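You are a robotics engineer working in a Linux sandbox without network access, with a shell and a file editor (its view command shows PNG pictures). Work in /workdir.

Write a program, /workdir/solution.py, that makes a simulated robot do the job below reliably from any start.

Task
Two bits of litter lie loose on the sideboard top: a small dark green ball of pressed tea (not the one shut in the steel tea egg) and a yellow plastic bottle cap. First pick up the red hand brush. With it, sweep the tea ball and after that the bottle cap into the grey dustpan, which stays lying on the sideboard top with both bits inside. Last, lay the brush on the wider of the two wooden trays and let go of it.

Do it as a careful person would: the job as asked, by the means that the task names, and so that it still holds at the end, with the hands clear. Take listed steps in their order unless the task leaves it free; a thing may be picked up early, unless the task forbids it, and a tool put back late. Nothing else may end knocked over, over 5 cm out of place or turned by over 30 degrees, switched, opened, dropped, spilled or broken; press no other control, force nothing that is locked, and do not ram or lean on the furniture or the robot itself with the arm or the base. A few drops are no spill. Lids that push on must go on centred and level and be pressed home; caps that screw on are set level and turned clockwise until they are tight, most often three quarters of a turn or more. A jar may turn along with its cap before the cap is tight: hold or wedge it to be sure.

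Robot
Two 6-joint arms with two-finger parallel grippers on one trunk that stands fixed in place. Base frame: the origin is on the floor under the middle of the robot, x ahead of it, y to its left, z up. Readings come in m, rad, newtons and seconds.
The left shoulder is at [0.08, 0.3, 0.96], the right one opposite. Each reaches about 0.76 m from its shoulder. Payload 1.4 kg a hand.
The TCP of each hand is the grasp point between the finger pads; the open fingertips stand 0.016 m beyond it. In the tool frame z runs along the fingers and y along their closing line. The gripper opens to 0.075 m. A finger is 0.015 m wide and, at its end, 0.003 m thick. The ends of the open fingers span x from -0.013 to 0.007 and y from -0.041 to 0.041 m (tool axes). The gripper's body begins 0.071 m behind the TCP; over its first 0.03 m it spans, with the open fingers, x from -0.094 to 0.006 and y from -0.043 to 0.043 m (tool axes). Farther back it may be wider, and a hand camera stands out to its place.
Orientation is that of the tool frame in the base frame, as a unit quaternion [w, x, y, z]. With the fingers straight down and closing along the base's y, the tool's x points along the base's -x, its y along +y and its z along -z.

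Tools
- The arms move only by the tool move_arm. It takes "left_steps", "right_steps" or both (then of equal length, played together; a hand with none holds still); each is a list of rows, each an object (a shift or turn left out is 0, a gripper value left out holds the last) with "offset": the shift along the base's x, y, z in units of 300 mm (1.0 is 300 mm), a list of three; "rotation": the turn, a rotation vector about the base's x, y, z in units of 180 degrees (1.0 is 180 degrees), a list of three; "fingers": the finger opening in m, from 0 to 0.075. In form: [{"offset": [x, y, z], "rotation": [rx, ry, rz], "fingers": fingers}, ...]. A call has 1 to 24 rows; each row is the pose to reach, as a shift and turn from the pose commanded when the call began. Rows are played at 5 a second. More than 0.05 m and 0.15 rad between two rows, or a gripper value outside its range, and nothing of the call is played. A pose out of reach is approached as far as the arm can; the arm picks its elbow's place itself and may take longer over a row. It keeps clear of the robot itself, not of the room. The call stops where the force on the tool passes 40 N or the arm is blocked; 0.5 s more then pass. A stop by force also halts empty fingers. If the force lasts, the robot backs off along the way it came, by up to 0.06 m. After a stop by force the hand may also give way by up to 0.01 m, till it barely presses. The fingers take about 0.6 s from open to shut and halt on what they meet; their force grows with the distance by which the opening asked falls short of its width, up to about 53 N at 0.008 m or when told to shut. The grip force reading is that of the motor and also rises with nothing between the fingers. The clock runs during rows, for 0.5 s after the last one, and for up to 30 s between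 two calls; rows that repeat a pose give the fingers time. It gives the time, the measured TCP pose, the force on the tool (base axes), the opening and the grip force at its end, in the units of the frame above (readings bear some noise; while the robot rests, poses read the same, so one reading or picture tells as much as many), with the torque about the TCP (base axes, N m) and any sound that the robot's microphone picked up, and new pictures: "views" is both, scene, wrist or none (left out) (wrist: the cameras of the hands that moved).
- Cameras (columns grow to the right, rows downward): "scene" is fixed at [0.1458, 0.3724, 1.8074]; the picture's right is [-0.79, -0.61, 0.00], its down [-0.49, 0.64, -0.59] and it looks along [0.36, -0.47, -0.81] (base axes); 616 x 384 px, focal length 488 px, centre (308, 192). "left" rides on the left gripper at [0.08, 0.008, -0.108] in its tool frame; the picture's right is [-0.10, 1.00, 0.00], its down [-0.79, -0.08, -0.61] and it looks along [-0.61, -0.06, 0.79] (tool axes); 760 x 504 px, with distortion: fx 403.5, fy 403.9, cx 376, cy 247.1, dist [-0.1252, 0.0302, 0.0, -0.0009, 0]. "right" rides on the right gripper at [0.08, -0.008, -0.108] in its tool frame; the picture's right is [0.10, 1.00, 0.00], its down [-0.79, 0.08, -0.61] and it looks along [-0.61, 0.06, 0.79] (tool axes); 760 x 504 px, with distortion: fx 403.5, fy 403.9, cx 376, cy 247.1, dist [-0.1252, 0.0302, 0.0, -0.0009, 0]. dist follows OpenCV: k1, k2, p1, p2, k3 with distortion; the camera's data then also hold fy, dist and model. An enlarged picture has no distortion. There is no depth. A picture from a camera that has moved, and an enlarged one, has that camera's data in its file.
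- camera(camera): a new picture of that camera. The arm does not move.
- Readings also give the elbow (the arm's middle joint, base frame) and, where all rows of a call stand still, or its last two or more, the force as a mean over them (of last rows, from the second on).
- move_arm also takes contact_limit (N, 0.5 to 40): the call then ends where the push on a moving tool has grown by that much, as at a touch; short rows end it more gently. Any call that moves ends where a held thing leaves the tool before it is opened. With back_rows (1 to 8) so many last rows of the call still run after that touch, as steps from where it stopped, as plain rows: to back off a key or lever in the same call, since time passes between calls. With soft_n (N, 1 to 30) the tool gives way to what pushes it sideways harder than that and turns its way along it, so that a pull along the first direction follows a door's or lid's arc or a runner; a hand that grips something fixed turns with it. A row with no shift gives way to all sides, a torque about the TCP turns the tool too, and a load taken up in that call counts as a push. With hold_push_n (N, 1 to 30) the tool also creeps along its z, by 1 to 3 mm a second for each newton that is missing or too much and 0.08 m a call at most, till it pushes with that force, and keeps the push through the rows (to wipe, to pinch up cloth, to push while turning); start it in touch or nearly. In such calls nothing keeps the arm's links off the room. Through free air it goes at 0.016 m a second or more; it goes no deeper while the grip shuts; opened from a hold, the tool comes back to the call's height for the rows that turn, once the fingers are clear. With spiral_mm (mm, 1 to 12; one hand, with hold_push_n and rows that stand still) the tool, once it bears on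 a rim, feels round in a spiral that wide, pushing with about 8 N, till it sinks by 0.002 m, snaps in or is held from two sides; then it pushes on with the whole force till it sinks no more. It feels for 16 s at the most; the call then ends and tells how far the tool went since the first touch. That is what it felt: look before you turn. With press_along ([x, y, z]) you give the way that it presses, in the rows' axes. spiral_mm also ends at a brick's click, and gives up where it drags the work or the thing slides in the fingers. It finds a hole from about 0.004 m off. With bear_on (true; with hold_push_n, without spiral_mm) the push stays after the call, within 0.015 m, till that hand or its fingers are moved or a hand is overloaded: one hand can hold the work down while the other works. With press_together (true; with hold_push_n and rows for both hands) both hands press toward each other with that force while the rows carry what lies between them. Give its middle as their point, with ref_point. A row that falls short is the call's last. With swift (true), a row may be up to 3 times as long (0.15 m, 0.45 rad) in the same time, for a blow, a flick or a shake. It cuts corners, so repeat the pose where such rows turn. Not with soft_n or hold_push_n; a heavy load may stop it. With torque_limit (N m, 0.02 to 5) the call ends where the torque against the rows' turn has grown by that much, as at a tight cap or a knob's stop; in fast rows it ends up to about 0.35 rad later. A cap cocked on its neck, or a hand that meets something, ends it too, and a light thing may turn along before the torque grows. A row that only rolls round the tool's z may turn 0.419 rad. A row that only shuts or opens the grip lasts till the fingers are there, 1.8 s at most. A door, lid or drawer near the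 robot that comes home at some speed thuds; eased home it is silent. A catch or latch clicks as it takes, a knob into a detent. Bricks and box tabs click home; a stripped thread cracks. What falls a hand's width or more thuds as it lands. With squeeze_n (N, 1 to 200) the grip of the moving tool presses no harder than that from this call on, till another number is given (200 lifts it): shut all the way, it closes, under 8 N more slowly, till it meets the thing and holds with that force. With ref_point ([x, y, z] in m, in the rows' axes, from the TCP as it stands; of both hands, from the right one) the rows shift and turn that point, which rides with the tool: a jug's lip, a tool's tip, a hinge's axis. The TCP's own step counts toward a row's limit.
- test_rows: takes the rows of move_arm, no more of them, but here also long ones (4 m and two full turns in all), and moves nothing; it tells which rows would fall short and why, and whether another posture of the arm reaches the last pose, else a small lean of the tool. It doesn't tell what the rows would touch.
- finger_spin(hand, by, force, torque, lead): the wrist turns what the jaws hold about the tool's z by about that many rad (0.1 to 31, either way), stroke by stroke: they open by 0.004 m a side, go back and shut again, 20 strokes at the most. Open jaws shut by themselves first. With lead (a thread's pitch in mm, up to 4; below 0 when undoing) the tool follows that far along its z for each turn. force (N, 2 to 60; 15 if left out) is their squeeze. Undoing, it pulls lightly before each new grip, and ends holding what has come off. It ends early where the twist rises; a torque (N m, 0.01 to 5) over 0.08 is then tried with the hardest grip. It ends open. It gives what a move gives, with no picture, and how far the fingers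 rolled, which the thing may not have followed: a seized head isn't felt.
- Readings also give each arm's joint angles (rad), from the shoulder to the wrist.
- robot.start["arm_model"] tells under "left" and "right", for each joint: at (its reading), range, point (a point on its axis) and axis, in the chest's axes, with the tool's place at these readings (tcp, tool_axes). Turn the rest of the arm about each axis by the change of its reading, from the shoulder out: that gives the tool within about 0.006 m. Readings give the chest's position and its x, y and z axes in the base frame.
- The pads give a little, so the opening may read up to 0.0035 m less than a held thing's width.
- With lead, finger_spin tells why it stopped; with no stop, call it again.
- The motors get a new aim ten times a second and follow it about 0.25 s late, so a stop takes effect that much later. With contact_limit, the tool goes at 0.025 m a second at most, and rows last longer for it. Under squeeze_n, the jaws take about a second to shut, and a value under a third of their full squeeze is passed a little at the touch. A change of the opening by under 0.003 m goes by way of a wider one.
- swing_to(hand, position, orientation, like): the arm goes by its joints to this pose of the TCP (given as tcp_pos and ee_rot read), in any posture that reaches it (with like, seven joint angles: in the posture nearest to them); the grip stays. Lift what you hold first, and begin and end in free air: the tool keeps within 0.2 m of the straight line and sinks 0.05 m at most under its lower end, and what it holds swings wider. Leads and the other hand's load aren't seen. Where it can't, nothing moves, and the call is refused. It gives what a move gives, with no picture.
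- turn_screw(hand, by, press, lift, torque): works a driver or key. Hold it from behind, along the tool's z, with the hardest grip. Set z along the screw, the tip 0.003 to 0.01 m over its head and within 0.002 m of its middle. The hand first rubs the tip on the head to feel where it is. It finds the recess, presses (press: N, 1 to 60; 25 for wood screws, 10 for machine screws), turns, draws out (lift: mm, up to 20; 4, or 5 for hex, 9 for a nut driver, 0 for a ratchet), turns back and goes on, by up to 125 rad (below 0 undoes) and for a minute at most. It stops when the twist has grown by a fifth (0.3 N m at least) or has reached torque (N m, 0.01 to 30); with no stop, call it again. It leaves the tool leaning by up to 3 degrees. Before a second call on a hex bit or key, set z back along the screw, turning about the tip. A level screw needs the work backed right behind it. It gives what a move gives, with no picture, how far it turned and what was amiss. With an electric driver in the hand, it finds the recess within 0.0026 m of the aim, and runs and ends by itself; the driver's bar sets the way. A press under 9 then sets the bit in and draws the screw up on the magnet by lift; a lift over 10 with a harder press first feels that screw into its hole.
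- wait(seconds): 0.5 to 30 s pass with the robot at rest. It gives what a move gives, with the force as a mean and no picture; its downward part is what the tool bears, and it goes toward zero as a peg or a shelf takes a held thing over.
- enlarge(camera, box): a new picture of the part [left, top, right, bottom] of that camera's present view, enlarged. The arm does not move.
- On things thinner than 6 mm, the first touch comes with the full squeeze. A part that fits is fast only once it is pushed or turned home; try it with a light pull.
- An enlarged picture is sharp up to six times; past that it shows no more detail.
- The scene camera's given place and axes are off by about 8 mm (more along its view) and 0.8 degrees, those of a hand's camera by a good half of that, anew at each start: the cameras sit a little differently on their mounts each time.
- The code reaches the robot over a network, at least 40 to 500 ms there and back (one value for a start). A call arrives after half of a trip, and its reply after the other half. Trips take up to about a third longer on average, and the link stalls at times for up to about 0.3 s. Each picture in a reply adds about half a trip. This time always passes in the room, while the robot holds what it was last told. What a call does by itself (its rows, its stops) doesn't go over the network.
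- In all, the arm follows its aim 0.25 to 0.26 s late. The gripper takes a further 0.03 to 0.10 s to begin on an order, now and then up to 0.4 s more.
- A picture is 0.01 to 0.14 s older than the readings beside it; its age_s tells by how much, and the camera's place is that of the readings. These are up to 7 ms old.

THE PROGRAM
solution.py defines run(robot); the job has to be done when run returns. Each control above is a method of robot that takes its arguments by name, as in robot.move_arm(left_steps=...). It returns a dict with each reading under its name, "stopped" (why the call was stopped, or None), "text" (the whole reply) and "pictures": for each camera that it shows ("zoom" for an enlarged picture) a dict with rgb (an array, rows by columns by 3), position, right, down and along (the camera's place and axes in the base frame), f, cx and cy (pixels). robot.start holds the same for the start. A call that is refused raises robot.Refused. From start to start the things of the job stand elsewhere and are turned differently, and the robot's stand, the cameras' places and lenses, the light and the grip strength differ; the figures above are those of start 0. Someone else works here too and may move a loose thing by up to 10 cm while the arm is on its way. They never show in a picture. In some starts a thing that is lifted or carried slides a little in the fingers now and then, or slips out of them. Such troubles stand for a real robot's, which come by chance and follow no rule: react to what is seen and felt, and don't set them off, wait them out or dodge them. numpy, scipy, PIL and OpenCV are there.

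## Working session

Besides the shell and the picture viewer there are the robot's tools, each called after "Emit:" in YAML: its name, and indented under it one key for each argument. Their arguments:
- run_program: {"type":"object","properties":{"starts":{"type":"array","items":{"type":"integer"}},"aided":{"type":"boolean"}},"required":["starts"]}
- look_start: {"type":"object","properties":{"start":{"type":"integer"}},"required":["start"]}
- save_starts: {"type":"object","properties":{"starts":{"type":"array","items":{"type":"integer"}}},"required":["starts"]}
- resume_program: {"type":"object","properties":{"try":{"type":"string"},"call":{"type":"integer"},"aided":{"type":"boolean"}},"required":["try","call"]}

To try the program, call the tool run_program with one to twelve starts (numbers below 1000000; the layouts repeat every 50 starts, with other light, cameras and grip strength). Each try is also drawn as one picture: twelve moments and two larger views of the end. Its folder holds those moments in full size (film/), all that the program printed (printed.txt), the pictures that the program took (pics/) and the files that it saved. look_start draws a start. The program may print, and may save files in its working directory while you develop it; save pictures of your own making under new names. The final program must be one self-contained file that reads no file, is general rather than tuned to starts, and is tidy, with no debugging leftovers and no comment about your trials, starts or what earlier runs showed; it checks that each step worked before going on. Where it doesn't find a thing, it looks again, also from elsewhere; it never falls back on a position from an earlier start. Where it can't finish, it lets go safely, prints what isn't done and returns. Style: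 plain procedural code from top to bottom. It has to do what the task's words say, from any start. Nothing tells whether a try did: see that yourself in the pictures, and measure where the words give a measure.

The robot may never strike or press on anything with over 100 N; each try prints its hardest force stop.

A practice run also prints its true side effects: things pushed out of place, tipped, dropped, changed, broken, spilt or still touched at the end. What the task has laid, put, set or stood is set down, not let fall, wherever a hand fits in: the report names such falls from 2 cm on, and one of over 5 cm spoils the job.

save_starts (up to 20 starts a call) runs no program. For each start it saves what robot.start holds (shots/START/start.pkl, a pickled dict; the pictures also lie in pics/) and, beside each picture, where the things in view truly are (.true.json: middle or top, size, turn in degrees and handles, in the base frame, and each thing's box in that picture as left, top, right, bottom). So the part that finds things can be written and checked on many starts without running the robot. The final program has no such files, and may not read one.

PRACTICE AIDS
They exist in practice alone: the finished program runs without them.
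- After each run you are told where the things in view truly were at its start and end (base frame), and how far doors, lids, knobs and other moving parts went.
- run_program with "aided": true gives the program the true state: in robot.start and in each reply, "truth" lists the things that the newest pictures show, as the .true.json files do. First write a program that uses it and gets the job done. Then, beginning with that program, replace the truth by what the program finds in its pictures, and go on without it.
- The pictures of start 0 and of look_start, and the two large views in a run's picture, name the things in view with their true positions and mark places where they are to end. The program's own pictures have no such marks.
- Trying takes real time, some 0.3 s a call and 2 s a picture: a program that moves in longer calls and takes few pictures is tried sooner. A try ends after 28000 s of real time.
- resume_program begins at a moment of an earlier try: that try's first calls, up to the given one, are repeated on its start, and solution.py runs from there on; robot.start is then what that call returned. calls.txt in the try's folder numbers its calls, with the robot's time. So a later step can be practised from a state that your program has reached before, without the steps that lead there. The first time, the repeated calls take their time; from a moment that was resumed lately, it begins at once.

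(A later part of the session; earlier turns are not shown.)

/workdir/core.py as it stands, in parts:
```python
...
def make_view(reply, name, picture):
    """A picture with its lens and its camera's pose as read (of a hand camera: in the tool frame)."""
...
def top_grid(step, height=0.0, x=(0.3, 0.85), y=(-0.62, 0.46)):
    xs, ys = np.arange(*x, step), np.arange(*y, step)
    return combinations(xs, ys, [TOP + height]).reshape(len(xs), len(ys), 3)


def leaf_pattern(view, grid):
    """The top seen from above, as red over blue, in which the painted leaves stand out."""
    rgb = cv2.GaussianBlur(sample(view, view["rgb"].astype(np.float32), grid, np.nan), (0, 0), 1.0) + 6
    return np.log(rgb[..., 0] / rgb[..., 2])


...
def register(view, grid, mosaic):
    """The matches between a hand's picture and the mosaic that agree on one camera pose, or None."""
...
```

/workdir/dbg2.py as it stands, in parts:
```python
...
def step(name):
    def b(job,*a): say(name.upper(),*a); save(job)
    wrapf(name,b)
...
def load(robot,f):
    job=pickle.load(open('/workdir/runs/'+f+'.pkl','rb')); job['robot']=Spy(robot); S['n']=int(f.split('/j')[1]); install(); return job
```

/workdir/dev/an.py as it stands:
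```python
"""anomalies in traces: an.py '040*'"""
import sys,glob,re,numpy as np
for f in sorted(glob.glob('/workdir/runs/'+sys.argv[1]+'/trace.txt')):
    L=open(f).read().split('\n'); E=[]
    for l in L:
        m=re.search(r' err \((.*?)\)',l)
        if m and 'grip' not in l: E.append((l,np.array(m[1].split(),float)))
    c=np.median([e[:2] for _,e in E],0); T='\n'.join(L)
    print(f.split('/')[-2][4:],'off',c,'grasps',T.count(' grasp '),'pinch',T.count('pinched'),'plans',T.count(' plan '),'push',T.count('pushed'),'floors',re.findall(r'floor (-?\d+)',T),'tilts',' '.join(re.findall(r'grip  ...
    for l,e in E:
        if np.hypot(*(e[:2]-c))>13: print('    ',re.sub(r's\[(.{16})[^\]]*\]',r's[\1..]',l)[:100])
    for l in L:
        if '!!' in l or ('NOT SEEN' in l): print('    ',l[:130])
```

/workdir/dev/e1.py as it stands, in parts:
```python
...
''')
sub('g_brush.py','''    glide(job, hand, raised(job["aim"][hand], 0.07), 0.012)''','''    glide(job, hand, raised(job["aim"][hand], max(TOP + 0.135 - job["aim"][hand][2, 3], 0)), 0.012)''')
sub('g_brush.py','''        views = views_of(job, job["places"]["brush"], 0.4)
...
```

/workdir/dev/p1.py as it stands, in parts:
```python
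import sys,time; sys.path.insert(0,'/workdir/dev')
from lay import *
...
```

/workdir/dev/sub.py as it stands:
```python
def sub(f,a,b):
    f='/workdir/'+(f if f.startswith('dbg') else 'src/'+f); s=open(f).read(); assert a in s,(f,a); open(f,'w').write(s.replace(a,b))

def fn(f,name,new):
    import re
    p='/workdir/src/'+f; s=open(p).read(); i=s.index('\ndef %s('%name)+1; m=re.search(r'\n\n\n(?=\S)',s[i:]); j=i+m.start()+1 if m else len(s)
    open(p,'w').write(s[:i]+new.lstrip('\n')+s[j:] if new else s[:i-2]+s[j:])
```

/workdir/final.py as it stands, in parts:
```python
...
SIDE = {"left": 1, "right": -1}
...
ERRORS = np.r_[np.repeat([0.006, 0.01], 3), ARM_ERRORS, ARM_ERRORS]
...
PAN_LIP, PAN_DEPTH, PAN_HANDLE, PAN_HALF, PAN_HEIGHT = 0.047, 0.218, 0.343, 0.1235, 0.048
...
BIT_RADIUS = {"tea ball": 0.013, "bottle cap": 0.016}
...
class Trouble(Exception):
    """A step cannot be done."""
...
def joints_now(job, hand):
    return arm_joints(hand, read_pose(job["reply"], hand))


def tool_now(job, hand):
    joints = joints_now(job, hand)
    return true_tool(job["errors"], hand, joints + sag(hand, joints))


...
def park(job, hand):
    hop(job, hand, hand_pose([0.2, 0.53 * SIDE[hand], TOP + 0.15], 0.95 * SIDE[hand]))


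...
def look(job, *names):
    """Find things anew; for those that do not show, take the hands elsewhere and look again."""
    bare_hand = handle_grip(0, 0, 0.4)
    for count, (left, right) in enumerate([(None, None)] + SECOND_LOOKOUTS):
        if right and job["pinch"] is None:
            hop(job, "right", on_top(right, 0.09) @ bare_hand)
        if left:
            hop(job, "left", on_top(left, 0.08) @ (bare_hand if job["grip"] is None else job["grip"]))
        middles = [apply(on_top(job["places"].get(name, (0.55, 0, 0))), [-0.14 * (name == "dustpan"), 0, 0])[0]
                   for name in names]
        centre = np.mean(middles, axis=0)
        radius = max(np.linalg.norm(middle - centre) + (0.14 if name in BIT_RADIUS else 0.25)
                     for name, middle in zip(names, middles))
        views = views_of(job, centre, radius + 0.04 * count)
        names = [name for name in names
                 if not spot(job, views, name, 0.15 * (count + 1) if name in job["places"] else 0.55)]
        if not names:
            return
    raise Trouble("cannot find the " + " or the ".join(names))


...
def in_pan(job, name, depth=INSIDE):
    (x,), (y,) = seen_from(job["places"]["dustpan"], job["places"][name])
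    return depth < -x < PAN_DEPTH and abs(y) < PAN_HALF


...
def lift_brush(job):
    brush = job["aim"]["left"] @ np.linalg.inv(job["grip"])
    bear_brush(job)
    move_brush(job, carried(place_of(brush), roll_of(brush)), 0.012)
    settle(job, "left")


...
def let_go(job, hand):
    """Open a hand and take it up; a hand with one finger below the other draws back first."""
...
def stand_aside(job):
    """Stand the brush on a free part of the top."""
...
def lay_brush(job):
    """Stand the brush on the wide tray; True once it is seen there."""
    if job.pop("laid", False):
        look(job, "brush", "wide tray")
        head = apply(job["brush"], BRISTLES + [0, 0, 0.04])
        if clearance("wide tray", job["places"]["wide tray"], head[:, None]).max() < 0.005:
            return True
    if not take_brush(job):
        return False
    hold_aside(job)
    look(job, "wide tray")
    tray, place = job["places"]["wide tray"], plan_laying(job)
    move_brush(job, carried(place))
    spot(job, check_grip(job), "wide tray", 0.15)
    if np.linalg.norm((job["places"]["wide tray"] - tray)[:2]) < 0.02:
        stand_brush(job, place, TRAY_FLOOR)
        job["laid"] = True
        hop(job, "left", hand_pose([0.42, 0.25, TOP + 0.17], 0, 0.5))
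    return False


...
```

View /workdir/runs/050_start4026/film.png

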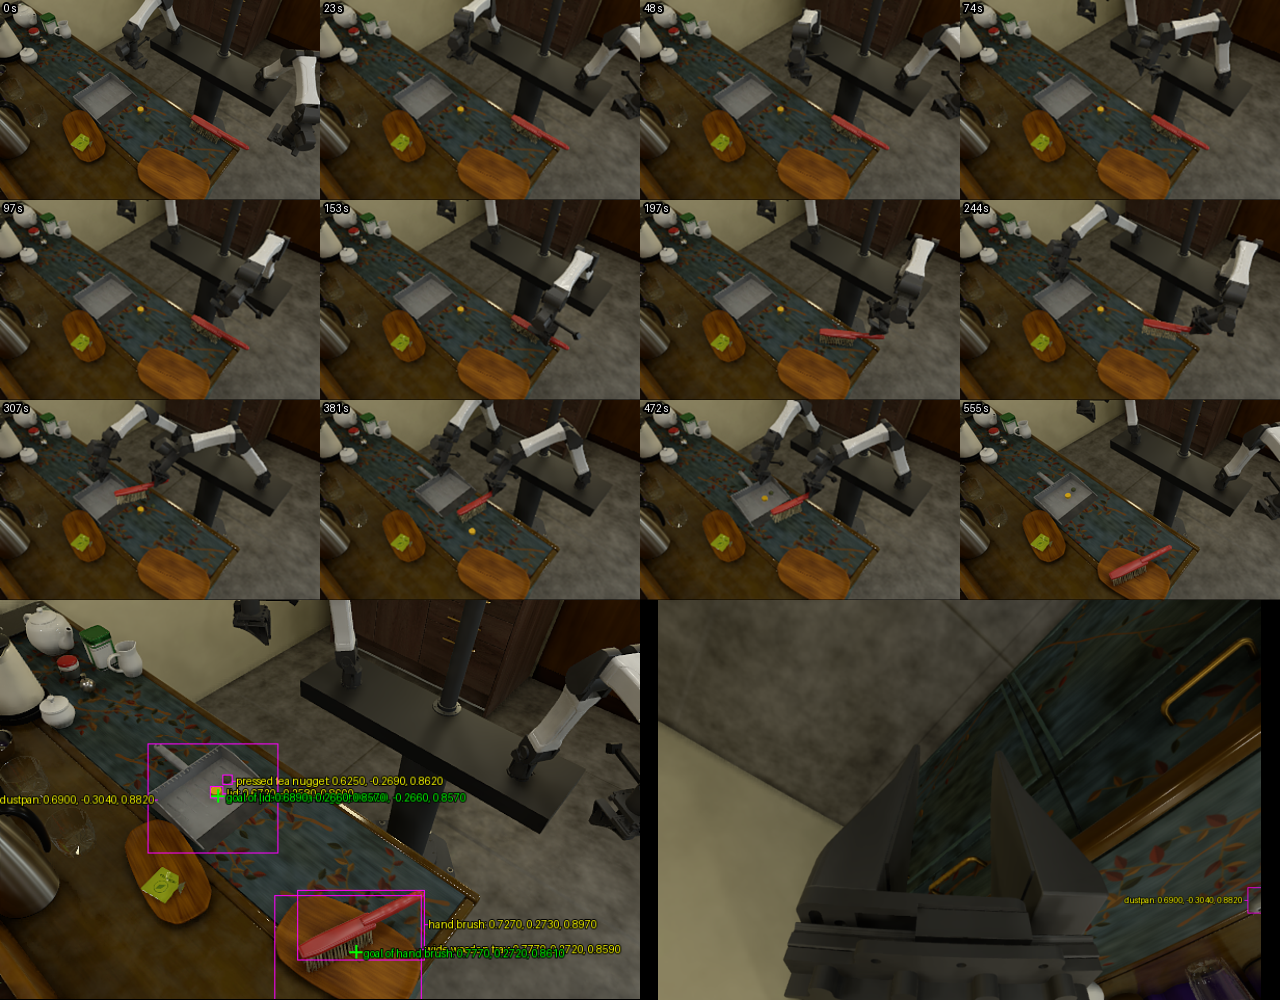

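```bash
cd /workdir; cp -r src dev/src_050; cat > src/i_run.py <<'EOF'


# ---------------------------------------------------------------- the job

def new_job(robot):
    """What the program knows of the robot and the things, before it has looked."""
    job = {"robot": robot, "reply": robot.start, "errors": np.zeros(len(ERRORS)), "places": {},
           "grip": None, "sweeping": False, "laid": False, "pinch": None, "pan holds": [],
           "lag": {hand: np.zeros(6) for hand in SIDE}, "efforts": {hand: [] for hand in SIDE}}
    job["command"] = {hand: joints_now(job, hand) for hand in SIDE}
    job["aim"] = {hand: tool_now(job, hand) for hand in SIDE}
    return job


def recover(job):
    """Get both hands back into free air, keeping hold of the brush."""
    if job["grip"] is None or job["reply"]["left_width"] < 0.012:
        let_go(job, "left")
    else:
        lift_brush(job)
    let_go(job, "right")


def clear_hands(job):
    """Set down whatever is still held and take both hands away."""
    recover(job)
    if job["grip"] is not None:
        stand_aside(job)
    for hand in SIDE:
        park(job, hand)
    return True


def see_through(job, step, *arguments):
    """Repeat a step until it finds its work done; False if it cannot get there."""
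    stopped, stops = False, 0
    for _ in range(18):
        try:
            if stopped:
                recover(job)
            if stops > 4:
                raise Trouble("stopped too often")
            stopped = False
            if step(job, *arguments):
                return True
        except (Interrupted, job["robot"].Refused) as why:
            print("Stopped:", why)
            stopped, stops = True, stops + 1
        except Trouble as why:
            print("Giving up:", why)
            break
    return False


def run(robot):
    job = new_job(robot)
    taken = see_through(job, survey) and see_through(job, take_brush)
    for _ in range(2):
        ball_in = taken and see_through(job, sweep_in, "tea ball")
        cap_in = ball_in and see_through(job, sweep_in, "bottle cap")
        pan_left = taken and see_through(job, leave_pan)
        still_in = (cap_in and see_through(job, look, "dustpan", *BIT_RADIUS)
                    and all(in_pan(job, name, PAN_LIP + 0.01) for name in BIT_RADIUS))
        if still_in or not cap_in:
            break
    laid = taken and see_through(job, lay_brush)
    clear = see_through(job, clear_hands)

    outcome = {"pick up the brush": taken, "sweep in the tea ball": ball_in, "sweep in the bottle cap": cap_in,
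               "leave the dustpan where it lay, with both bits inside": pan_left and still_in,
               "lay the brush on the wide tray": laid, "take the hands clear": clear}
    undone = [work for work, done in outcome.items() if not done]
    print(f"Not done: {'; '.join(undone)}." if undone else "Done.")
EOF
cat > /tmp/e.py <<'EOF'
import sys; sys.path.insert(0,'/workdir/dev')
from sub import *
sub('e_survey.py','''        if not names:
            return
''','''        if not names:
            return True
''')
sub('g_brush.py','''    if job.pop("laid", False):
        look(job, "brush", "wide tray")
''','''    if job["laid"]:
        look(job, "brush", "wide tray")
''')
sub('g_brush.py','''max() < 0.005:
            return True
''','''max() < 0.005:
            return True
        job["laid"] = False
''')
EOF
python /tmp/e.py; sh dev/build.sh; cd dev; python mock.py L 36 3; python mock.py N 0; cd ..; python -m pyflakes final.py 2>&1 | head; awk 'length>120' final.py; wc -l final.py; cat solution.py
```

```text
3 br 479 97 -58 | G0 P89 b9 t3 b3 |  
36 br 431 155 -56 | G0 P-93 P50 t19 b12 P50 | miss low 6 pinch_pan 
0 br 569 0 128 |  | ratio 120 grasp_brush Giving up: the left hand cannot reach that far Not done: pick up the brush; sweep in the tea ball; sweep in the bottle cap; leave the dustpan where it
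python3.13: No module named pyflakes
1360 final.py
import sys; sys.path.insert(0,'/workdir')
from dbg2 import run
```

Emit:
run_program:
  starts: [4036,4044,4041,4029,4114,4002,4009,4017,4024,4034,4038,4042]
  aided: true

```text
start 4036: the program ran to its end; ended at 440 s after 293 calls; force stops 0; side effects: none; picture: runs/051_start4036/film.png
truly, at the start (base frame, m): hand brush middle [0.431, 0.155, 0.889], turned -56.0 degrees; pressed tea nugget middle [0.452, -0.064, 0.859], turned -92.0 degrees; dustpan middle [0.541, -0.333, 0.882], turned -93.0 degrees; lid middle [0.52, -0.12, 0.856], turned -90.0 degrees; wide wooden tray middle [0.689, 0.225, 0.859], turned -92.0 degrees; middle left sideboard drawer middle [0.537, -0.389, 0.715], slid to 0.0 (shut 0.0, open 0.32); far left sideboard drawer middle [0.537, 0.094, 0.715], slid to 0.0 (shut 0.0, open 0.32)
truly, at the end (base frame, m): hand brush middle [0.658, 0.24, 0.897], turned -55.0 degrees; pressed tea nugget middle [0.527, -0.376, 0.863], turned -83.0 degrees; dustpan middle [0.53, -0.329, 0.882], turned -93.0 degrees; lid middle [0.571, -0.382, 0.86], turned 119.0 degrees; wide wooden tray middle [0.689, 0.225, 0.859], turned -92.0 degrees
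truly, parts that move: middle left sideboard drawer slides from 0 (shut) to 320 (open) mm: 0 at the start, 0 to 0 on the way, 0 at the end; far left sideboard drawer slides from 0 (shut) to 320 (open) mm: 0 at the start, 0 to 0 on the way, 0 at the end; middle right sideboard drawer slides from 0 (shut) to 320 (open) mm: 0 at the start, 0 to 0 on the way, 0 at the end
Done.

start 4044: the program ran to its end; ended at 528 s after 347 calls; force stops 0; side effects: none; picture: runs/051_start4044/film.png
truly, at the start (base frame, m): hand brush middle [0.445, 0.118, 0.889], turned 83.0 degrees; pressed tea nugget middle [0.595, -0.117, 0.859], turned 20.0 degrees; dustpan middle [0.503, -0.341, 0.882], turned -88.0 degrees; lid middle [0.52, -0.12, 0.856], turned -90.0 degrees; wide wooden tray middle [0.71, 0.228, 0.859], turned -145.0 degrees; middle left sideboard drawer middle [0.537, -0.389, 0.715], slid to 0.0 (shut 0.0, open 0.32); far left sideboard drawer middle [0.537, 0.094, 0.715], slid to 0.0 (shut 0.0, open 0.32); narrow wooden tray middle [0.802, -0.207, 0.859], turned -105.0 degrees; torn wrapper scrap middle [0.809, -0.145, 0.86], its own corners [[0.812, -0.157, 0.858], [0.793, -0.149, 0.858], [0.805, -0.142, 0.861], [0.822, -0.132, 0.858]], 100% lying open
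truly, at the end (base frame, m): hand brush middle [0.703, 0.21, 0.897], turned 34.0 degrees; pressed tea nugget middle [0.548, -0.394, 0.863], turned 100.0 degrees; dustpan middle [0.5, -0.341, 0.882], turned -87.0 degrees; lid middle [0.517, -0.401, 0.86], turned 117.0 degrees; wide wooden tray middle [0.71, 0.228, 0.859], turned -146.0 degrees
truly, parts that move: middle left sideboard drawer slides from 0 (shut) to 320 (open) mm: 0 at the start, 0 to 0 on the way, 0 at the end; far left sideboard drawer slides from 0 (shut) to 320 (open) mm: 0 at the start, 0 to 0 on the way, 0 at the end; middle right sideboard drawer slides from 0 (shut) to 320 (open) mm: 0 at the start, 0 to 0 on the way, 0 at the end
Done.

start 4041: the program ran to its end; ended at 407 s after 294 calls; force stops 0; side effects: none; picture: runs/051_start4041/film.png
truly, at the start (base frame, m): hand brush middle [0.551, 0.103, 0.889], turned -177.0 degrees; pressed tea nugget middle [0.572, 0.042, 0.859], turned -117.0 degrees; dustpan middle [0.54, -0.308, 0.882], turned 90.0 degrees; lid middle [0.47, -0.07, 0.856], turned -90.0 degrees; wide wooden tray middle [0.598, 0.318, 0.859], turned 3.0 degrees; far left sideboard drawer middle [0.487, 0.144, 0.715], slid to 0.0 (shut 0.0, open 0.32); middle left sideboard drawer middle [0.487, -0.339, 0.715], slid to 0.0 (shut 0.0, open 0.32)
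truly, at the end (base frame, m): hand brush middle [0.582, 0.314, 0.897], turned 2.0 degrees; pressed tea nugget middle [0.531, -0.265, 0.863], turned -50.0 degrees; dustpan middle [0.539, -0.312, 0.882], turned 90.0 degrees; lid middle [0.503, -0.257, 0.86], turned -93.0 degrees; wide wooden tray middle [0.598, 0.318, 0.859], turned 3.0 degrees; milk jug middle [0.375, -0.875, 0.9], turned 0.0 degrees; middle left sideboard drawer middle [0.487, -0.339, 0.715], slid to 0.0 (shut 0.0, open 0.32)
truly, parts that move: far left sideboard drawer slides from 0 (shut) to 320 (open) mm: 0 at the start, 0 to 0 on the way, 0 at the end; middle left sideboard drawer slides from 0 (shut) to 320 (open) mm: 0 at the start, 0 to 0 on the way, 0 at the end
Done.

start 4029: the program ran to its end; ended at 469 s after 296 calls; force stops 0; side effects: none; picture: runs/051_start4029/film.png
truly, at the start (base frame, m): hand brush middle [0.451, 0.306, 0.889], turned -80.0 degrees; pressed tea nugget middle [0.64, -0.023, 0.859], turned -54.0 degrees; dustpan middle [0.501, -0.254, 0.882], turned 3.0 degrees; lid middle [0.52, -0.02, 0.856], turned -90.0 degrees; wide wooden tray middle [0.7, 0.34, 0.859], turned -138.0 degrees; narrow wooden tray middle [0.802, -0.107, 0.859], turned -105.0 degrees; glass middle [0.898, -0.324, 0.893], turned -90.0 degrees; empty tea wrapper middle [0.829, -0.081, 0.862], its own corners [[0.799, -0.069, 0.858], [0.806, -0.12, 0.862], [0.875, -0.102, 0.87], [0.859, -0.038, 0.861]], 100% lying open
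truly, at the end (base frame, m): hand brush middle [0.692, 0.332, 0.897], turned 41.0 degrees; pressed tea nugget middle [0.55, -0.264, 0.863], turned -108.0 degrees; dustpan middle [0.499, -0.246, 0.882], turned 4.0 degrees; lid middle [0.532, -0.233, 0.86], turned -164.0 degrees; wide wooden tray middle [0.7, 0.34, 0.859], turned -138.0 degrees; milk jug middle [0.425, -0.825, 0.9], turned 0.0 degrees
truly, parts that move: far left sideboard drawer slides from 0 (shut) to 320 (open) mm: 0 at the start, 0 to 0 on the way, 0 at the end; middle left sideboard drawer slides from 0 (shut) to 320 (open) mm: 0 at the start, 0 to 0 on the way, 0 at the end
Done.

start 4114: the simulator could not run this start; take another

start 4002: the program ran to its end; ended at 444 s after 300 calls; force stops 0; side effects: none; picture: runs/051_start4002/film.png
truly, at the start (base frame, m): hand brush middle [0.451, 0.312, 0.889], turned -104.0 degrees; pressed tea nugget middle [0.542, 0.061, 0.859], turned -96.0 degrees; dustpan middle [0.59, -0.258, 0.882], turned 90.0 degrees; lid middle [0.52, -0.02, 0.856], turned -90.0 degrees; wide wooden tray middle [0.702, 0.248, 0.859], turned -180.0 degrees; middle left sideboard drawer middle [0.537, -0.289, 0.715], slid to 0.0 (shut 0.0, open 0.32)
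truly, at the end (base frame, m): hand brush middle [0.686, 0.246, 0.897], turned -3.0 degrees; pressed tea nugget middle [0.565, -0.231, 0.862], turned -102.0 degrees; dustpan middle [0.588, -0.259, 0.882], turned 91.0 degrees; lid middle [0.609, -0.217, 0.86], turned -90.0 degrees; wide wooden tray middle [0.702, 0.248, 0.859], turned -180.0 degrees; milk jug middle [0.425, -0.825, 0.9], turned 0.0 degrees
truly, parts that move: middle left sideboard drawer slides from 0 (shut) to 320 (open) mm: 0 at the start, 0 to 0 on the way, 0 at the end; far left sideboard drawer slides from 0 (shut) to 320 (open) mm: 0 at the start, 0 to 0 on the way, 0 at the end
Done.

start 4009: the program ran to its end; ended at 497 s after 350 calls; force stops 0; side effects: none; picture: runs/051_start4009/film.png
truly, at the start (base frame, m): hand brush middle [0.407, 0.158, 0.889], turned 100.0 degrees; pressed tea nugget middle [0.567, -0.081, 0.859], turned 108.0 degrees; dustpan middle [0.59, -0.308, 0.882], turned 90.0 degrees; lid middle [0.52, -0.07, 0.856], turned -90.0 degrees; wide wooden tray middle [0.744, 0.197, 0.859], turned -76.0 degrees; middle left sideboard drawer middle [0.537, -0.339, 0.715], slid to 0.0 (shut 0.0, open 0.32); far left sideboard drawer middle [0.537, 0.144, 0.715], slid to 0.0 (shut 0.0, open 0.32); narrow wooden tray middle [0.802, -0.157, 0.859], turned -105.0 degrees
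truly, at the end (base frame, m): hand brush middle [0.708, 0.202, 0.897], turned -32.0 degrees; pressed tea nugget middle [0.544, -0.277, 0.862], turned 80.0 degrees; dustpan middle [0.588, -0.311, 0.882], turned 90.0 degrees; lid middle [0.562, -0.252, 0.86], turned -45.0 degrees; wide wooden tray middle [0.744, 0.197, 0.859], turned -76.0 degrees
truly, parts that move: middle left sideboard drawer slides from 0 (shut) to 320 (open) mm: 0 at the start, 0 to 0 on the way, 0 at the end; far left sideboard drawer slides from 0 (shut) to 320 (open) mm: 0 at the start, 0 to 0 on the way, 0 at the end
Done.

start 4017: the program ran to its end; ended at 594 s after 342 calls; force stops 0; side effects: none; picture: runs/051_start4017/film.png
truly, at the start (base frame, m): hand brush middle [0.459, 0.141, 0.889], turned 79.0 degrees; pressed tea nugget middle [0.668, 0.013, 0.859], turned 159.0 degrees; dustpan middle [0.605, -0.339, 0.882], turned 92.0 degrees; lid middle [0.57, -0.07, 0.856], turned -90.0 degrees; wide wooden tray middle [0.726, 0.274, 0.859], turned 69.0 degrees; middle left sideboard drawer middle [0.587, -0.339, 0.715], slid to 0.0 (shut 0.0, open 0.32); far left sideboard drawer middle [0.587, 0.144, 0.715], slid to 0.0 (shut 0.0, open 0.32)
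truly, at the end (base frame, m): hand brush middle [0.696, 0.266, 0.897], turned 33.0 degrees; pressed tea nugget middle [0.565, -0.299, 0.863], turned 144.0 degrees; dustpan middle [0.607, -0.341, 0.882], turned 93.0 degrees; lid middle [0.589, -0.285, 0.86], turned -78.0 degrees; wide wooden tray middle [0.726, 0.274, 0.859], turned 69.0 degrees
truly, parts that move: middle left sideboard drawer slides from 0 (shut) to 320 (open) mm: 0 at the start, 0 to 0 on the way, 0 at the end; far left sideboard drawer slides from 0 (shut) to 320 (open) mm: 0 at the start, 0 to 0 on the way, 0 at the end
Done.

start 4024: the program ran to its end; ended at 316 s after 221 calls; force stops 0; side effects: none; picture: runs/051_start4024/film.png
truly, at the start (base frame, m): hand brush middle [0.411, 0.24, 0.889], turned -85.0 degrees; pressed tea nugget middle [0.583, -0.071, 0.859], turned -161.0 degrees; dustpan middle [0.59, -0.308, 0.882], turned 90.0 degrees; lid middle [0.52, -0.07, 0.856], turned -90.0 degrees; wide wooden tray middle [0.663, 0.196, 0.859], turned -132.0 degrees; middle left sideboard drawer middle [0.537, -0.339, 0.715], slid to 0.0 (shut 0.0, open 0.32); far left sideboard drawer middle [0.537, 0.144, 0.715], slid to 0.0 (shut 0.0, open 0.32); narrow wooden tray middle [0.802, -0.157, 0.859], turned -105.0 degrees
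truly, at the end (base frame, m): hand brush middle [0.651, 0.186, 0.897], turned 37.0 degrees; pressed tea nugget middle [0.501, -0.238, 0.863], turned -174.0 degrees; dustpan middle [0.589, -0.312, 0.882], turned 91.0 degrees; lid middle [0.558, -0.252, 0.86], turned -87.0 degrees; wide wooden tray middle [0.663, 0.196, 0.859], turned -132.0 degrees
truly, parts that move: middle left sideboard drawer slides from 0 (shut) to 320 (open) mm: 0 at the start, 0 to 0 on the way, 0 at the end; far left sideboard drawer slides from 0 (shut) to 320 (open) mm: 0 at the start, 0 to 0 on the way, 0 at the end
Done.

start 4034: the program ran to its end; ended at 470 s after 292 calls; force stops 0; side effects: none; picture: runs/051_start4034/film.png
truly, at the start (base frame, m): hand brush middle [0.45, 0.262, 0.889], turned -126.0 degrees; pressed tea nugget middle [0.519, 0.002, 0.859], turned 2.0 degrees; dustpan middle [0.59, -0.308, 0.882], turned 90.0 degrees; lid middle [0.52, -0.07, 0.856], turned -90.0 degrees; wide wooden tray middle [0.727, 0.196, 0.859], turned -125.0 degrees; middle left sideboard drawer middle [0.537, -0.339, 0.715], slid to 0.0 (shut 0.0, open 0.32); far left sideboard drawer middle [0.537, 0.144, 0.715], slid to 0.0 (shut 0.0, open 0.32); narrow wooden tray middle [0.802, -0.157, 0.859], turned -105.0 degrees
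truly, at the end (base frame, m): hand brush middle [0.693, 0.193, 0.897], turned 26.0 degrees; pressed tea nugget middle [0.572, -0.298, 0.862], turned 26.0 degrees; dustpan middle [0.588, -0.31, 0.882], turned 90.0 degrees; lid middle [0.577, -0.257, 0.86], turned -100.0 degrees; wide wooden tray middle [0.727, 0.196, 0.859], turned -125.0 degrees; milk jug middle [0.425, -0.875, 0.9], turned 0.0 degrees
truly, parts that move: middle left sideboard drawer slides from 0 (shut) to 320 (open) mm: 0 at the start, 0 to 0 on the way, 0 at the end; far left sideboard drawer slides from 0 (shut) to 320 (open) mm: 0 at the start, 0 to 0 on the way, 0 at the end
Done.

start 4038: the program ran to its end; ended at 409 s after 271 calls; force stops 0; side effects: none; picture: runs/051_start4038/film.png
truly, at the start (base frame, m): hand brush middle [0.403, 0.173, 0.889], turned -93.0 degrees; pressed tea nugget middle [0.471, -0.049, 0.859], turned 151.0 degrees; dustpan middle [0.59, -0.308, 0.882], turned 90.0 degrees; lid middle [0.52, -0.07, 0.856], turned -90.0 degrees; wide wooden tray middle [0.754, 0.248, 0.859], turned 108.0 degrees; middle left sideboard drawer middle [0.537, -0.339, 0.715], slid to 0.0 (shut 0.0, open 0.32); far left sideboard drawer middle [0.537, 0.144, 0.715], slid to 0.0 (shut 0.0, open 0.32); narrow wooden tray middle [0.802, -0.157, 0.859], turned -105.0 degrees
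truly, at the end (base frame, m): hand brush middle [0.711, 0.251, 0.897], turned -23.0 degrees; pressed tea nugget middle [0.523, -0.253, 0.863], turned 150.0 degrees; dustpan middle [0.588, -0.309, 0.882], turned 90.0 degrees; lid middle [0.605, -0.256, 0.86], turned -65.0 degrees; wide wooden tray middle [0.754, 0.248, 0.859], turned 108.0 degrees; milk jug middle [0.425, -0.875, 0.9], turned 0.0 degrees
truly, parts that move: middle left sideboard drawer slides from 0 (shut) to 320 (open) mm: 0 at the start, 0 to 0 on the way, 0 at the end; far left sideboard drawer slides from 0 (shut) to 320 (open) mm: 0 at the start, 0 to 0 on the way, 0 at the end
Done.

start 4042: the program ran to its end; ended at 364 s after 255 calls; force stops 0; side effects: none; picture: runs/051_start4042/film.png
truly, at the start (base frame, m): hand brush middle [0.454, 0.105, 0.889], turned -120.0 degrees; pressed tea nugget middle [0.584, -0.08, 0.859], turned -75.0 degrees; dustpan middle [0.503, -0.371, 0.882], turned 110.0 degrees; lid middle [0.52, -0.07, 0.856], turned -90.0 degrees; wide wooden tray middle [0.727, 0.27, 0.859], turned -19.0 degrees; middle left sideboard drawer middle [0.537, -0.339, 0.715], slid to 0.0 (shut 0.0, open 0.32); far left sideboard drawer middle [0.537, 0.144, 0.715], slid to 0.0 (shut 0.0, open 0.32); narrow wooden tray middle [0.802, -0.157, 0.859], turned -105.0 degrees
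truly, at the end (base frame, m): hand brush middle [0.713, 0.277, 0.897], turned -19.0 degrees; pressed tea nugget middle [0.422, -0.334, 0.863], turned -86.0 degrees; dustpan middle [0.502, -0.373, 0.882], turned 110.0 degrees; lid middle [0.462, -0.33, 0.86], turned -45.0 degrees; wide wooden tray middle [0.727, 0.27, 0.859], turned -19.0 degrees; milk jug middle [0.425, -0.875, 0.9], turned 0.0 degrees
truly, parts that move: middle left sideboard drawer slides from 0 (shut) to 320 (open) mm: 0 at the start, 0 to 0 on the way, 0 at the end; far left sideboard drawer slides from 0 (shut) to 320 (open) mm: 0 at the start, 0 to 0 on the way, 0 at the end; middle right sideboard drawer slides from 0 (shut) to 320 (open) mm: 0 at the start, 0 to 0 on the way, 0 at the end
Done.
```

```bash
cd /workdir; python dev/an.py '051*' | grep -v "tea ball (" ; sed -E 's/s\[(.{14})[^]]*\] /s[\1] /' runs/051_start4009/trace.txt | cut -c1-140 | sed -n '20,75p'
```

```text
start4002 off [1. 3.] grasps 2 pinch 1 plans 3 push 3 floors ['5', '0', '0'] tilts 18 18 37 38 38 38 38 time 444 cpu 109
start4009 off [ 1.  -2.5] grasps 3 pinch 1 plans 4 push 3 floors ['0', '-2', '-1'] tilts 18 18 38 38 42 48 48 37 38 45 time 497 cpu 124
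start4017 off [ 1. -2.] grasps 2 pinch 1 plans 4 push 4 floors ['-1', '-2', '0', '0'] tilts 18 17 37 38 37 37 38 38 time 593 cpu 113
start4024 off [-8. -1.] grasps 1 pinch 1 plans 2 push 2 floors ['-1', '0'] tilts 37 37 37 37 time 315 cpu 94
start4029 off [-7. -7.] grasps 1 pinch 3 plans 2 push 2 floors ['0', '0'] tilts 37 42 42 49 time 468 cpu 108
start4034 off [-3.5 -2.5] grasps 2 pinch 1 plans 3 push 3 floors ['4', '-2', '-3'] tilts 17 18 37 37 42 42 48 time 470 cpu 107
start4036 off [-2.  0.] grasps 1 pinch 3 plans 2 push 2 floors ['0', '0'] tilts 37 38 38 38 time 439 cpu 106
start4038 off [ 2. -4.] grasps 1 pinch 1 plans 3 push 3 floors ['2', '-1', '-2'] tilts 38 37 37 37 38 time 408 cpu 102
start4041 off [ 1.  -1.5] grasps 2 pinch 1 plans 3 push 3 floors ['0', '-1', '-1'] tilts 33 34 37 39 39 39 42 time 406 cpu 112
start4042 off [9. 0.] grasps 2 pinch 1 plans 2 push 2 floors ['-2', '-1'] tilts 0 0 38 37 37 37 time 363 cpu 103
start4044 off [-8.  -0.5] grasps 2 pinch 3 plans 3 push 3 floors ['-1', '-2', '-2'] tilts 19 18 37 41 45 46 46 time 527 cpu 124
112  grip [-77.  -0.  59.] y0 t38 l0 w21.7 agree 166 h55 true f34 t9 err [3. 1. 0.]
112 SWEEP_IN tea ball
116  dustpan (592 -138 89) s[51.  0.  3.] err (2 -2 -1) tilt0 f0
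122   dustpan (591 -139 90) s[48.  0. 33.] err (1 -2 0) tilt0 f0
129   dustpan (591 -139 90) s[49.  0. 18.] err (1 -2 0) tilt0 f0
130  pinched True w2.8 [-218.   60.   38.] y-90 t23 l0
134  tea ball (565 -83 0) s[100.   0.   8.] err (-2 -2 0) tilt0 f0 pan [56. 26.]
134  bottle cap (522 -73 0) s[100.   0.   0.] err (2 -3 0) tilt0 f0 pan [66. 68.]
134  plan 22 bottle cap (522 -73 -12) [ 120. -111.] pan False
141  grip [-76.   0.  59.] y0 t38 l0 w21.7 agree 192 h53 true f31 t9 err [ 3. -3.  3.] panerr (1 -2 0)
141  bottle cap (522 -73 0) s[100.  85.   0.] err (2 -3 0) tilt0 f0 pan [66. 69.]
164  pushed floor 0 
165 SWEEP_IN tea ball
169  tea ball (564 -83 0) s[99. 49.  9.] err (-3 -2 0) tilt0 f0 pan [56. 26.]
169  bottle cap (545 38 0) s[100.  85.   0.] err (2 -4 0) tilt0 f0 pan [178.  46.]
169  plan 2 tea ball (564 -83 -19) [ 54. 164.] pan (559 -132 88)
181  grip [-76.   0.  60.] y0 t42 l0 w21.7 agree 172 h47 true f39 t4 err [ 5. -3. -1.] panerr (1 1 -1)
181  tea ball (565 -85 0) s[99. 98.  3.] err (-2 -4 0) tilt0 f0 pan [48. -8.]
209  pushed floor -2 
210 SWEEP_IN tea ball
214  tea ball (514 -235 0) s[100.  93.  99.] err (-3 -1 0) tilt0 f4 pan [-104.   37.]
214  bottle cap (545 38 0) s[100.  95.   0.] err (2 -4 0) tilt0 f0 pan [170.  16.]
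214 SWEEP_IN bottle cap
218  tea ball (514 -235 0) s[98. 92. 99.] err (-3 -1 0) tilt0 f4 pan [-104.   38.]
218  bottle cap (545 38 0) s[100.  95.   0.] err (2 -4 0) tilt0 f0 pan [170.  15.]
218  plan 3 bottle cap (545 38 -4) [ 64. 238.] pan (557 -91 89)
231  grip [-76.   0.  59.] y0 t48 l0 w21.7 agree 169 h48 true f42 t3 err [ 6. -2. -1.] panerr (1 1 -1)
231  bottle cap (545 38 0) s[100.  88.   0.] err (2 -4 0) tilt0 f0 pan [129.  11.]
231 SWEEP_IN bottle cap
235  wide tray (746 192 104) s[91. 24.  2.] err (2 -5 180) tilt0 f0
235  tea ball (518 -193 0) s[ 99.  89. 100.] err (-1 -1 0) tilt1 f4 pan [-103.   36.]
235  bottle cap (545 38 0) s[100.  89.   0.] err (2 -4 0) tilt0 f0 pan [129.  12.]
240  grip [-76.  -0.  59.] y0 t48 l0 w21.7 agree 165 h49 true f31 t8 err [ 6. -3. -0.] panerr (1 1 -1)
240  stand (480 103 -3)
246 SWEEP_IN bottle cap
250  brush (476 102 -3) s[65.  9.  0.] err (2 -2 0) tilt0 f0
250  grasp [-75.   0.  61.] y0 t37 l0 lean 0.0
256   brush (477 102 -3) s[65.  9.  0.] err (3 -2 0) tilt0 f0
270   grip [-76.   0.  59.] y0 t37 l0 w21.7 agree 196 h56 true f35 t9 err [ 4. -3.  0.] panerr (1 1 -1)
274  tea ball (517 -194 0) s[99. 93. 98.] err (-2 -1 0) tilt0 f4 pan [-103.   37.]
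274  bottle cap (545 38 0) s[100.  94.   0.] err (2 -4 0) tilt0 f0 pan [129.  12.]
274  plan 2 bottle cap (545 38 -6) [ 59. 235.] pan (555 -91 89)
280  grip [-76.   0.  59.] y0 t38 l0 w21.7 agree 196 h53 true f33 t9 err [ 5. -2. -0.] panerr (1 1 -1)
280  bottle cap (545 38 0) s[100.  96.   0.] err (2 -4 0) tilt0 f0 pan [129.  11.]
295  pushed floor -1 flick [ 35. 235. 235.]
296 SWEEP_IN bottle cap
300  tea ball (508 -229 0) s[100.  93.  99.] err (-2 -1 0) tilt0 f4 pan [-139.   46.]
300  bottle cap (528 -206 0) s[100.  85. 100.] err (0 -2 0) tilt0 f4 pan [-116.   26.]
300 LEAVE_PAN
300  put (591 -139 90)
313 LEAVE_PAN
317  dustpan (588 -143 90) s[52.  4. 42.] err (0 -3 0) tilt0 f0
321 dustpan (587 -143 90) s[52.  4. 42.] err (-1 -3 0) tilt0 f0
321 tea ball (544 -277 0) s[100.   0. 100.] err (0 0 0) tilt0 f4 pan [-134.   44.]
321 bottle cap (562 -254 0) s[100.   0. 100.] err (0 -2 0) tilt0 f4 pan [-111.   26.]
321 LAY_BRUSH
```

```bash
cd /workdir; cat > dev/lint.py <<'EOF'
import ast,re,sys,builtins
s=open('/workdir/final.py').read(); t=ast.parse(s)
loads=[n.id for n in ast.walk(t) if isinstance(n,ast.Name) and isinstance(n.ctx,ast.Load)]
glob=set()
for n in t.body:
    names=[n.name] if isinstance(n,(ast.FunctionDef,ast.ClassDef)) else [a.asname or a.name for a in n.names] if isinstance(n,(ast.Import,ast.ImportFrom)) else [m.id for m in ast.walk(n) if isinstance(m,ast.Name) and isinstance(m.ctx,ast.Store)]
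    glob|=set(names)
    for k in names:
        if k not in loads and k!='run': print('unused',k)
for n in t.body:
    if isinstance(n,ast.FunctionDef):
        L={m.id for m in ast.walk(n) if isinstance(m,ast.Name) and isinstance(m.ctx,ast.Load)}
        S={m.id for m in ast.walk(n) if isinstance(m,ast.Name) and isinstance(m.ctx,ast.Store)}|{m.arg for m in ast.walk(n) if isinstance(m,ast.arg)}|{m.name for m in ast.walk(n) if isinstance(m,ast.FunctionDef) and m is not n}
        for k in S-L-{'_'}: print('unused local',n.name,k)
        for k in L-S-glob-set(dir(builtins)): print('undefined',n.name,k)
        for k in S&glob-{'y'}: print('shadows',n.name,k)
keys=re.findall(r'job\["([^"]+)"\]',s); print({k:keys.count(k) for k in set(keys)})
print([n.name for n in t.body if isinstance(n,ast.FunctionDef) and not ast.get_docstring(n)])
print([l for l in s.split('\n') if len(l)>120 or l!=l.rstrip()], 'DBG' in s)
EOF
python dev/lint.py; grep -n "print(" final.py
```

```text
shadows sample outside
undefined take_stock refusal
undefined see_through why
{'places': 46, 'robot': 6, 'reply': 8, 'pan holds': 3, 'seat': 4, 'sweeping': 5, 'errors': 12, 'efforts': 5, 'teal': 3, 'pinch': 9, 'brush': 8, 'front edge': 7, 'laid': 3, 'command': 7, 'scene': 6, 'aim': 20, 'grip': 19, 'lag': 2}
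['pose', 'turn_of', 'place_of', 'roll_of', 'apply', 'wrap', 'combinations', 'sag', 'read_pose', 'true_tool', 'true_camera', 'top_grid', 'ramp', 'tray_outline', 'edges_of', 'joints_now', 'tool_now', 'joints_wanted', 'glide', 'rest', 'raised', 'park', 'views_of', 'in_pan', 'needs_flick', 'brush_in_hand', 'move_brush', 'lift_brush', 'press_pan', 'slide_pan', 'run']
[] False
557:            print("Going on from the readings:", refusal)
1334:            print("Stopped:", why)
1337:            print("Giving up:", why)
1360:    print(f"Not done: {'; '.join(undone)}." if undone else "Done.")
```

```bash
cd /workdir; cat dev/rc.py; ls runs | tail -30; ls runs/051_start4009/pics | head -50 | tr '\n' ' '; df -h /workdir | tail -1
```

```text
"""views of an untraced run, calibrated anew (needs shots/START/start.pkl)"""
import sys,json,glob,pickle,os; sys.path.insert(0,'/workdir')
from core import *
np.set_printoptions(suppress=True,precision=1,linewidth=200)
def recal(run):
    st=pickle.load(open('/workdir/shots/%s/start.pkl'%run.split('start')[1],'rb')); M={h:make_view(st,h,st['pictures'][h])['mount'] for h in SIDE}
    F={int(os.path.basename(f).split('_')[0]):f for f in glob.glob('/workdir/runs/'+run+'/pics/*.png')}; C={'errors':np.zeros(42)}
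    def view(n):
        f=F[n]; name=f[:-4].split('_')[-1]; d=json.load(open(f[:-3]+'json')); d['rgb']=cv2.imread(f)[...,::-1].copy(); rep=None
        if name in SIDE:
            t=make_view(None,'scene',d)['mount']@np.linalg.inv(M[name]); rep={name+'_tcp_pos':t[:3,3],name+'_ee_rot':np.roll(Rotation.from_matrix(t[:3,:3]).as_quat(),1)}
        v=make_view(rep,name if name in SIDE else 'scene',d); v['camera']=true_camera(C['errors'],v); v['n']=n
        if name in SIDE: v['tool']=true_tool(C['errors'],name,v['joints'])
        if 'teal' in C: add_colours(v,C['teal'][v['name']])
        return v
    c='/tmp/cal_%s.pkl'%run
    if not os.path.exists(c):
        V=[view(n) for n in sorted(F)[1:18]]; grid=top_grid(.001); mosaic=np.zeros(grid.shape[:2],np.float32)
        for v in V[:4]: p=leaf_pattern(v,grid); mosaic=np.where(np.isnan(p),mosaic,p)
        C['errors']=fit_errors(C['errors'],V[0],[(v,*m) for v in V[4:] if (m:=register(v,grid,mosaic))])
        for v in V: v['camera']=true_camera(C['errors'],v)
        C['teal']={k:teal_of([v for v in V if v['name']==k]) for k in('scene',*SIDE)}; pickle.dump(C,open(c,'wb'))
    C.update(pickle.load(open(c,'rb'))); N=sorted(F)
    return (lambda n:[view(k) for k in N[N.index(n):N.index(n)+3]]),[n for n in N[18:] if 'zoom' in F[n]]
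def draw(v,B,c=(0,255,0),im=None):
    im=v['rgb'][...,::-1].copy() if im is None else im
    for part in brush_corners(): cv2.polylines(im,[cv2.convexHull(project(v,v['camera'],apply(B,part)).astype(np.int32))],True,c,1)
    return im
046_start36
046_start37
046_start38
046_start39
046_start40
046_start41
046_start42
046_start43
046_start44
046_start45
048_start41
049_start1008
050_start36
050_start4022
050_start4026
050_start4040
050_start4045
050_start41
050_start44
051_start4002
051_start4009
051_start4017
051_start4024
051_start4029
051_start4034
051_start4036
051_start4038
051_start4041
051_start4042
051_start4044
000_left.json 000_left.png 000_right.json 000_right.png 000_scene.json 000_scene.png 006_scene.json 006_scene.png 007_zoom.json 007_zoom.png 008_zoom.json 008_zoom.png 009_zoom.json 009_zoom.png 013_right.json 013_right.png 016_right.json 016_right.png 021_right.json 021_right.png 025_right.json 025_right.png 029_right.json 029_right.png 033_right.json 033_right.png 040_left.json 040_left.png 044_left.json 044_left.png 048_left.json 048_left.png 052_left.json 052_left.png 055_left.json 055_left.png 060_left.json 060_left.png 064_left.json 064_left.png 070_zoom.json 070_zoom.png 071_left.json 071_left.png 072_right.json 072_right.png 078_zoom.json 078_zoom.png 079_left.json 079_left.png /dev/vda        252G   18G   64G  22% /
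```

```bash
cd /workdir; cat > dev/cnt.py <<'EOF'
import os; os.environ['OMP_NUM_THREADS']=os.environ['OPENBLAS_NUM_THREADS']='1'
import sys,json,glob; sys.path.insert(0,'/workdir')
from core import *
cv2.setNumThreads(1)
for run in [r for g in sys.argv[1:] for r in sorted(glob.glob('/workdir/runs/'+g))]:
    F=sorted(glob.glob(run+'/pics/*.png'))[3:20]; V=[]
    for f in F:
        d=json.load(open(f[:-3]+'json')); d['rgb']=cv2.imread(f)[...,::-1].copy(); v=make_view(None,'scene',d); v['camera']=v['mount']; V.append(v)
    grid=top_grid(.001); mosaic=np.zeros(grid.shape[:2],np.float32)
    for v in V[:4]: p=leaf_pattern(v,grid); mosaic=np.where(np.isnan(p),mosaic,p)
    s=''.join('x' if register(v,grid,mosaic) else '.' for v in V[4:]); print(run.split('/')[-1],s[:6],s[6:],[int(V[k]['rgb'].mean()) for k in(0,5,11)],flush=True)
EOF
(timeout 570 python dev/cnt.py '05*' '046*' > /tmp/c0.txt 2>&1 &); timeout 560 python dev/cnt.py '045*' '040*' > /tmp/c1.txt 2>&1; sleep 15; cat /tmp/c0.txt /tmp/c1.txt
```

```text
050_start36 xxxxxx xxxxxxx [53, 55, 49]
050_start4022 xxxxxx xxxxxxx [61, 60, 43]
050_start4026 xxxxxx xxxxxxx [59, 47, 49]
050_start4040 xxxxxx xxxxxxx [50, 45, 41]
050_start4045 xxxxxx xxxxxxx [48, 46, 40]
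050_start41 xxxxxx xxxxxxx [53, 53, 63]
050_start44 xxxxxx xxxxxxx [52, 45, 49]
051_start4002 xxxxxx xxxxxxx [50, 51, 42]
051_start4009 xxxxxx xxxxxxx [35, 46, 48]
051_start4017 xxxxxx xxxxxxx [55, 47, 37]
051_start4024 xxxxxx xxxxxxx [49, 50, 50]
051_start4029 xxxxxx xxxxxxx [48, 47, 44]
051_start4034 xxxxxx xxxxxxx [50, 46, 45]
051_start4036 xxxxxx xxxxxxx [51, 45, 45]
051_start4038 xxxxx. xxxxxxx [49, 50, 57]
051_start4041 xxxxxx xxxxxxx [58, 50, 40]
051_start4042 xxxxxx xxxxxxx [52, 46, 45]
051_start4044 xxxxxx xxxxxxx [53, 49, 45]
046_start36 xxxxxx xxxxxxx [53, 55, 47]
046_start37 xxxxxx xxxxxxx [53, 46, 48]
046_start38 xxxxxx xxxxxxx [62, 47, 55]
046_start39 xxxxxx xxxxxxx [64, 50, 54]
046_start40 xxxxxx xxxxxxx [52, 42, 45]
046_start41 xxxxxx xxxxxxx [53, 58, 52]
045_start2001 xxxxxx xxxxxxx [51, 47, 49]
045_start2003 xxxxxx xxxxxxx [49, 50, 40]
045_start2006 xxxxxx xxxxxxx [48, 51, 46]
045_start2010 xxxxxx xxxxxxx [59, 61, 54]
045_start2015 xxxxxx xxxxxxx [54, 49, 43]
045_start2017 xxxxxx xxxxxxx [65, 52, 49]
045_start2018 xxxxxx xxxxxxx [55, 67, 51]
045_start2019 xxxxxx xxxxxxx [54, 45, 43]
045_start2021 xxxxxx xxxxxxx [62, 57, 44]
045_start2022 xxxxxx xxxxxxx [64, 47, 48]
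045_start2033 xxxxxx xxxxxxx [51, 61, 53]
045_start2035 xxxxxx xxxxxxx [57, 50, 45]
040_start1000 xxxxxx xxxxxxx [63, 55, 51]
040_start1004 xxxxxx xxxxxxx [60, 52, 46]
040_start1008 xxxxxx xxxxxxx [54, 41, 53]
040_start1009 xxxxxx xxxxxxx [56, 50, 49]
040_start1011 xxxxxx xxxxxxx [52, 61, 50]
040_start1016 xxxxxx xxxxxxx [49, 40, 40]
040_start1020 xxxxxx xxxxxxx [50, 52, 45]
040_start1024 xxxxxx xxxxxxx [54, 52, 48]
040_start1025 xxxxxx xxxxxxx [51, 53, 50]
040_start1027 xxxxxx xxxxxxx [48, 47, 47]
040_start1030 xxxxxx xxxxxx. [62, 53, 45]
040_start1032 xxxxxx .xxxxxx [60, 58, 43]
```

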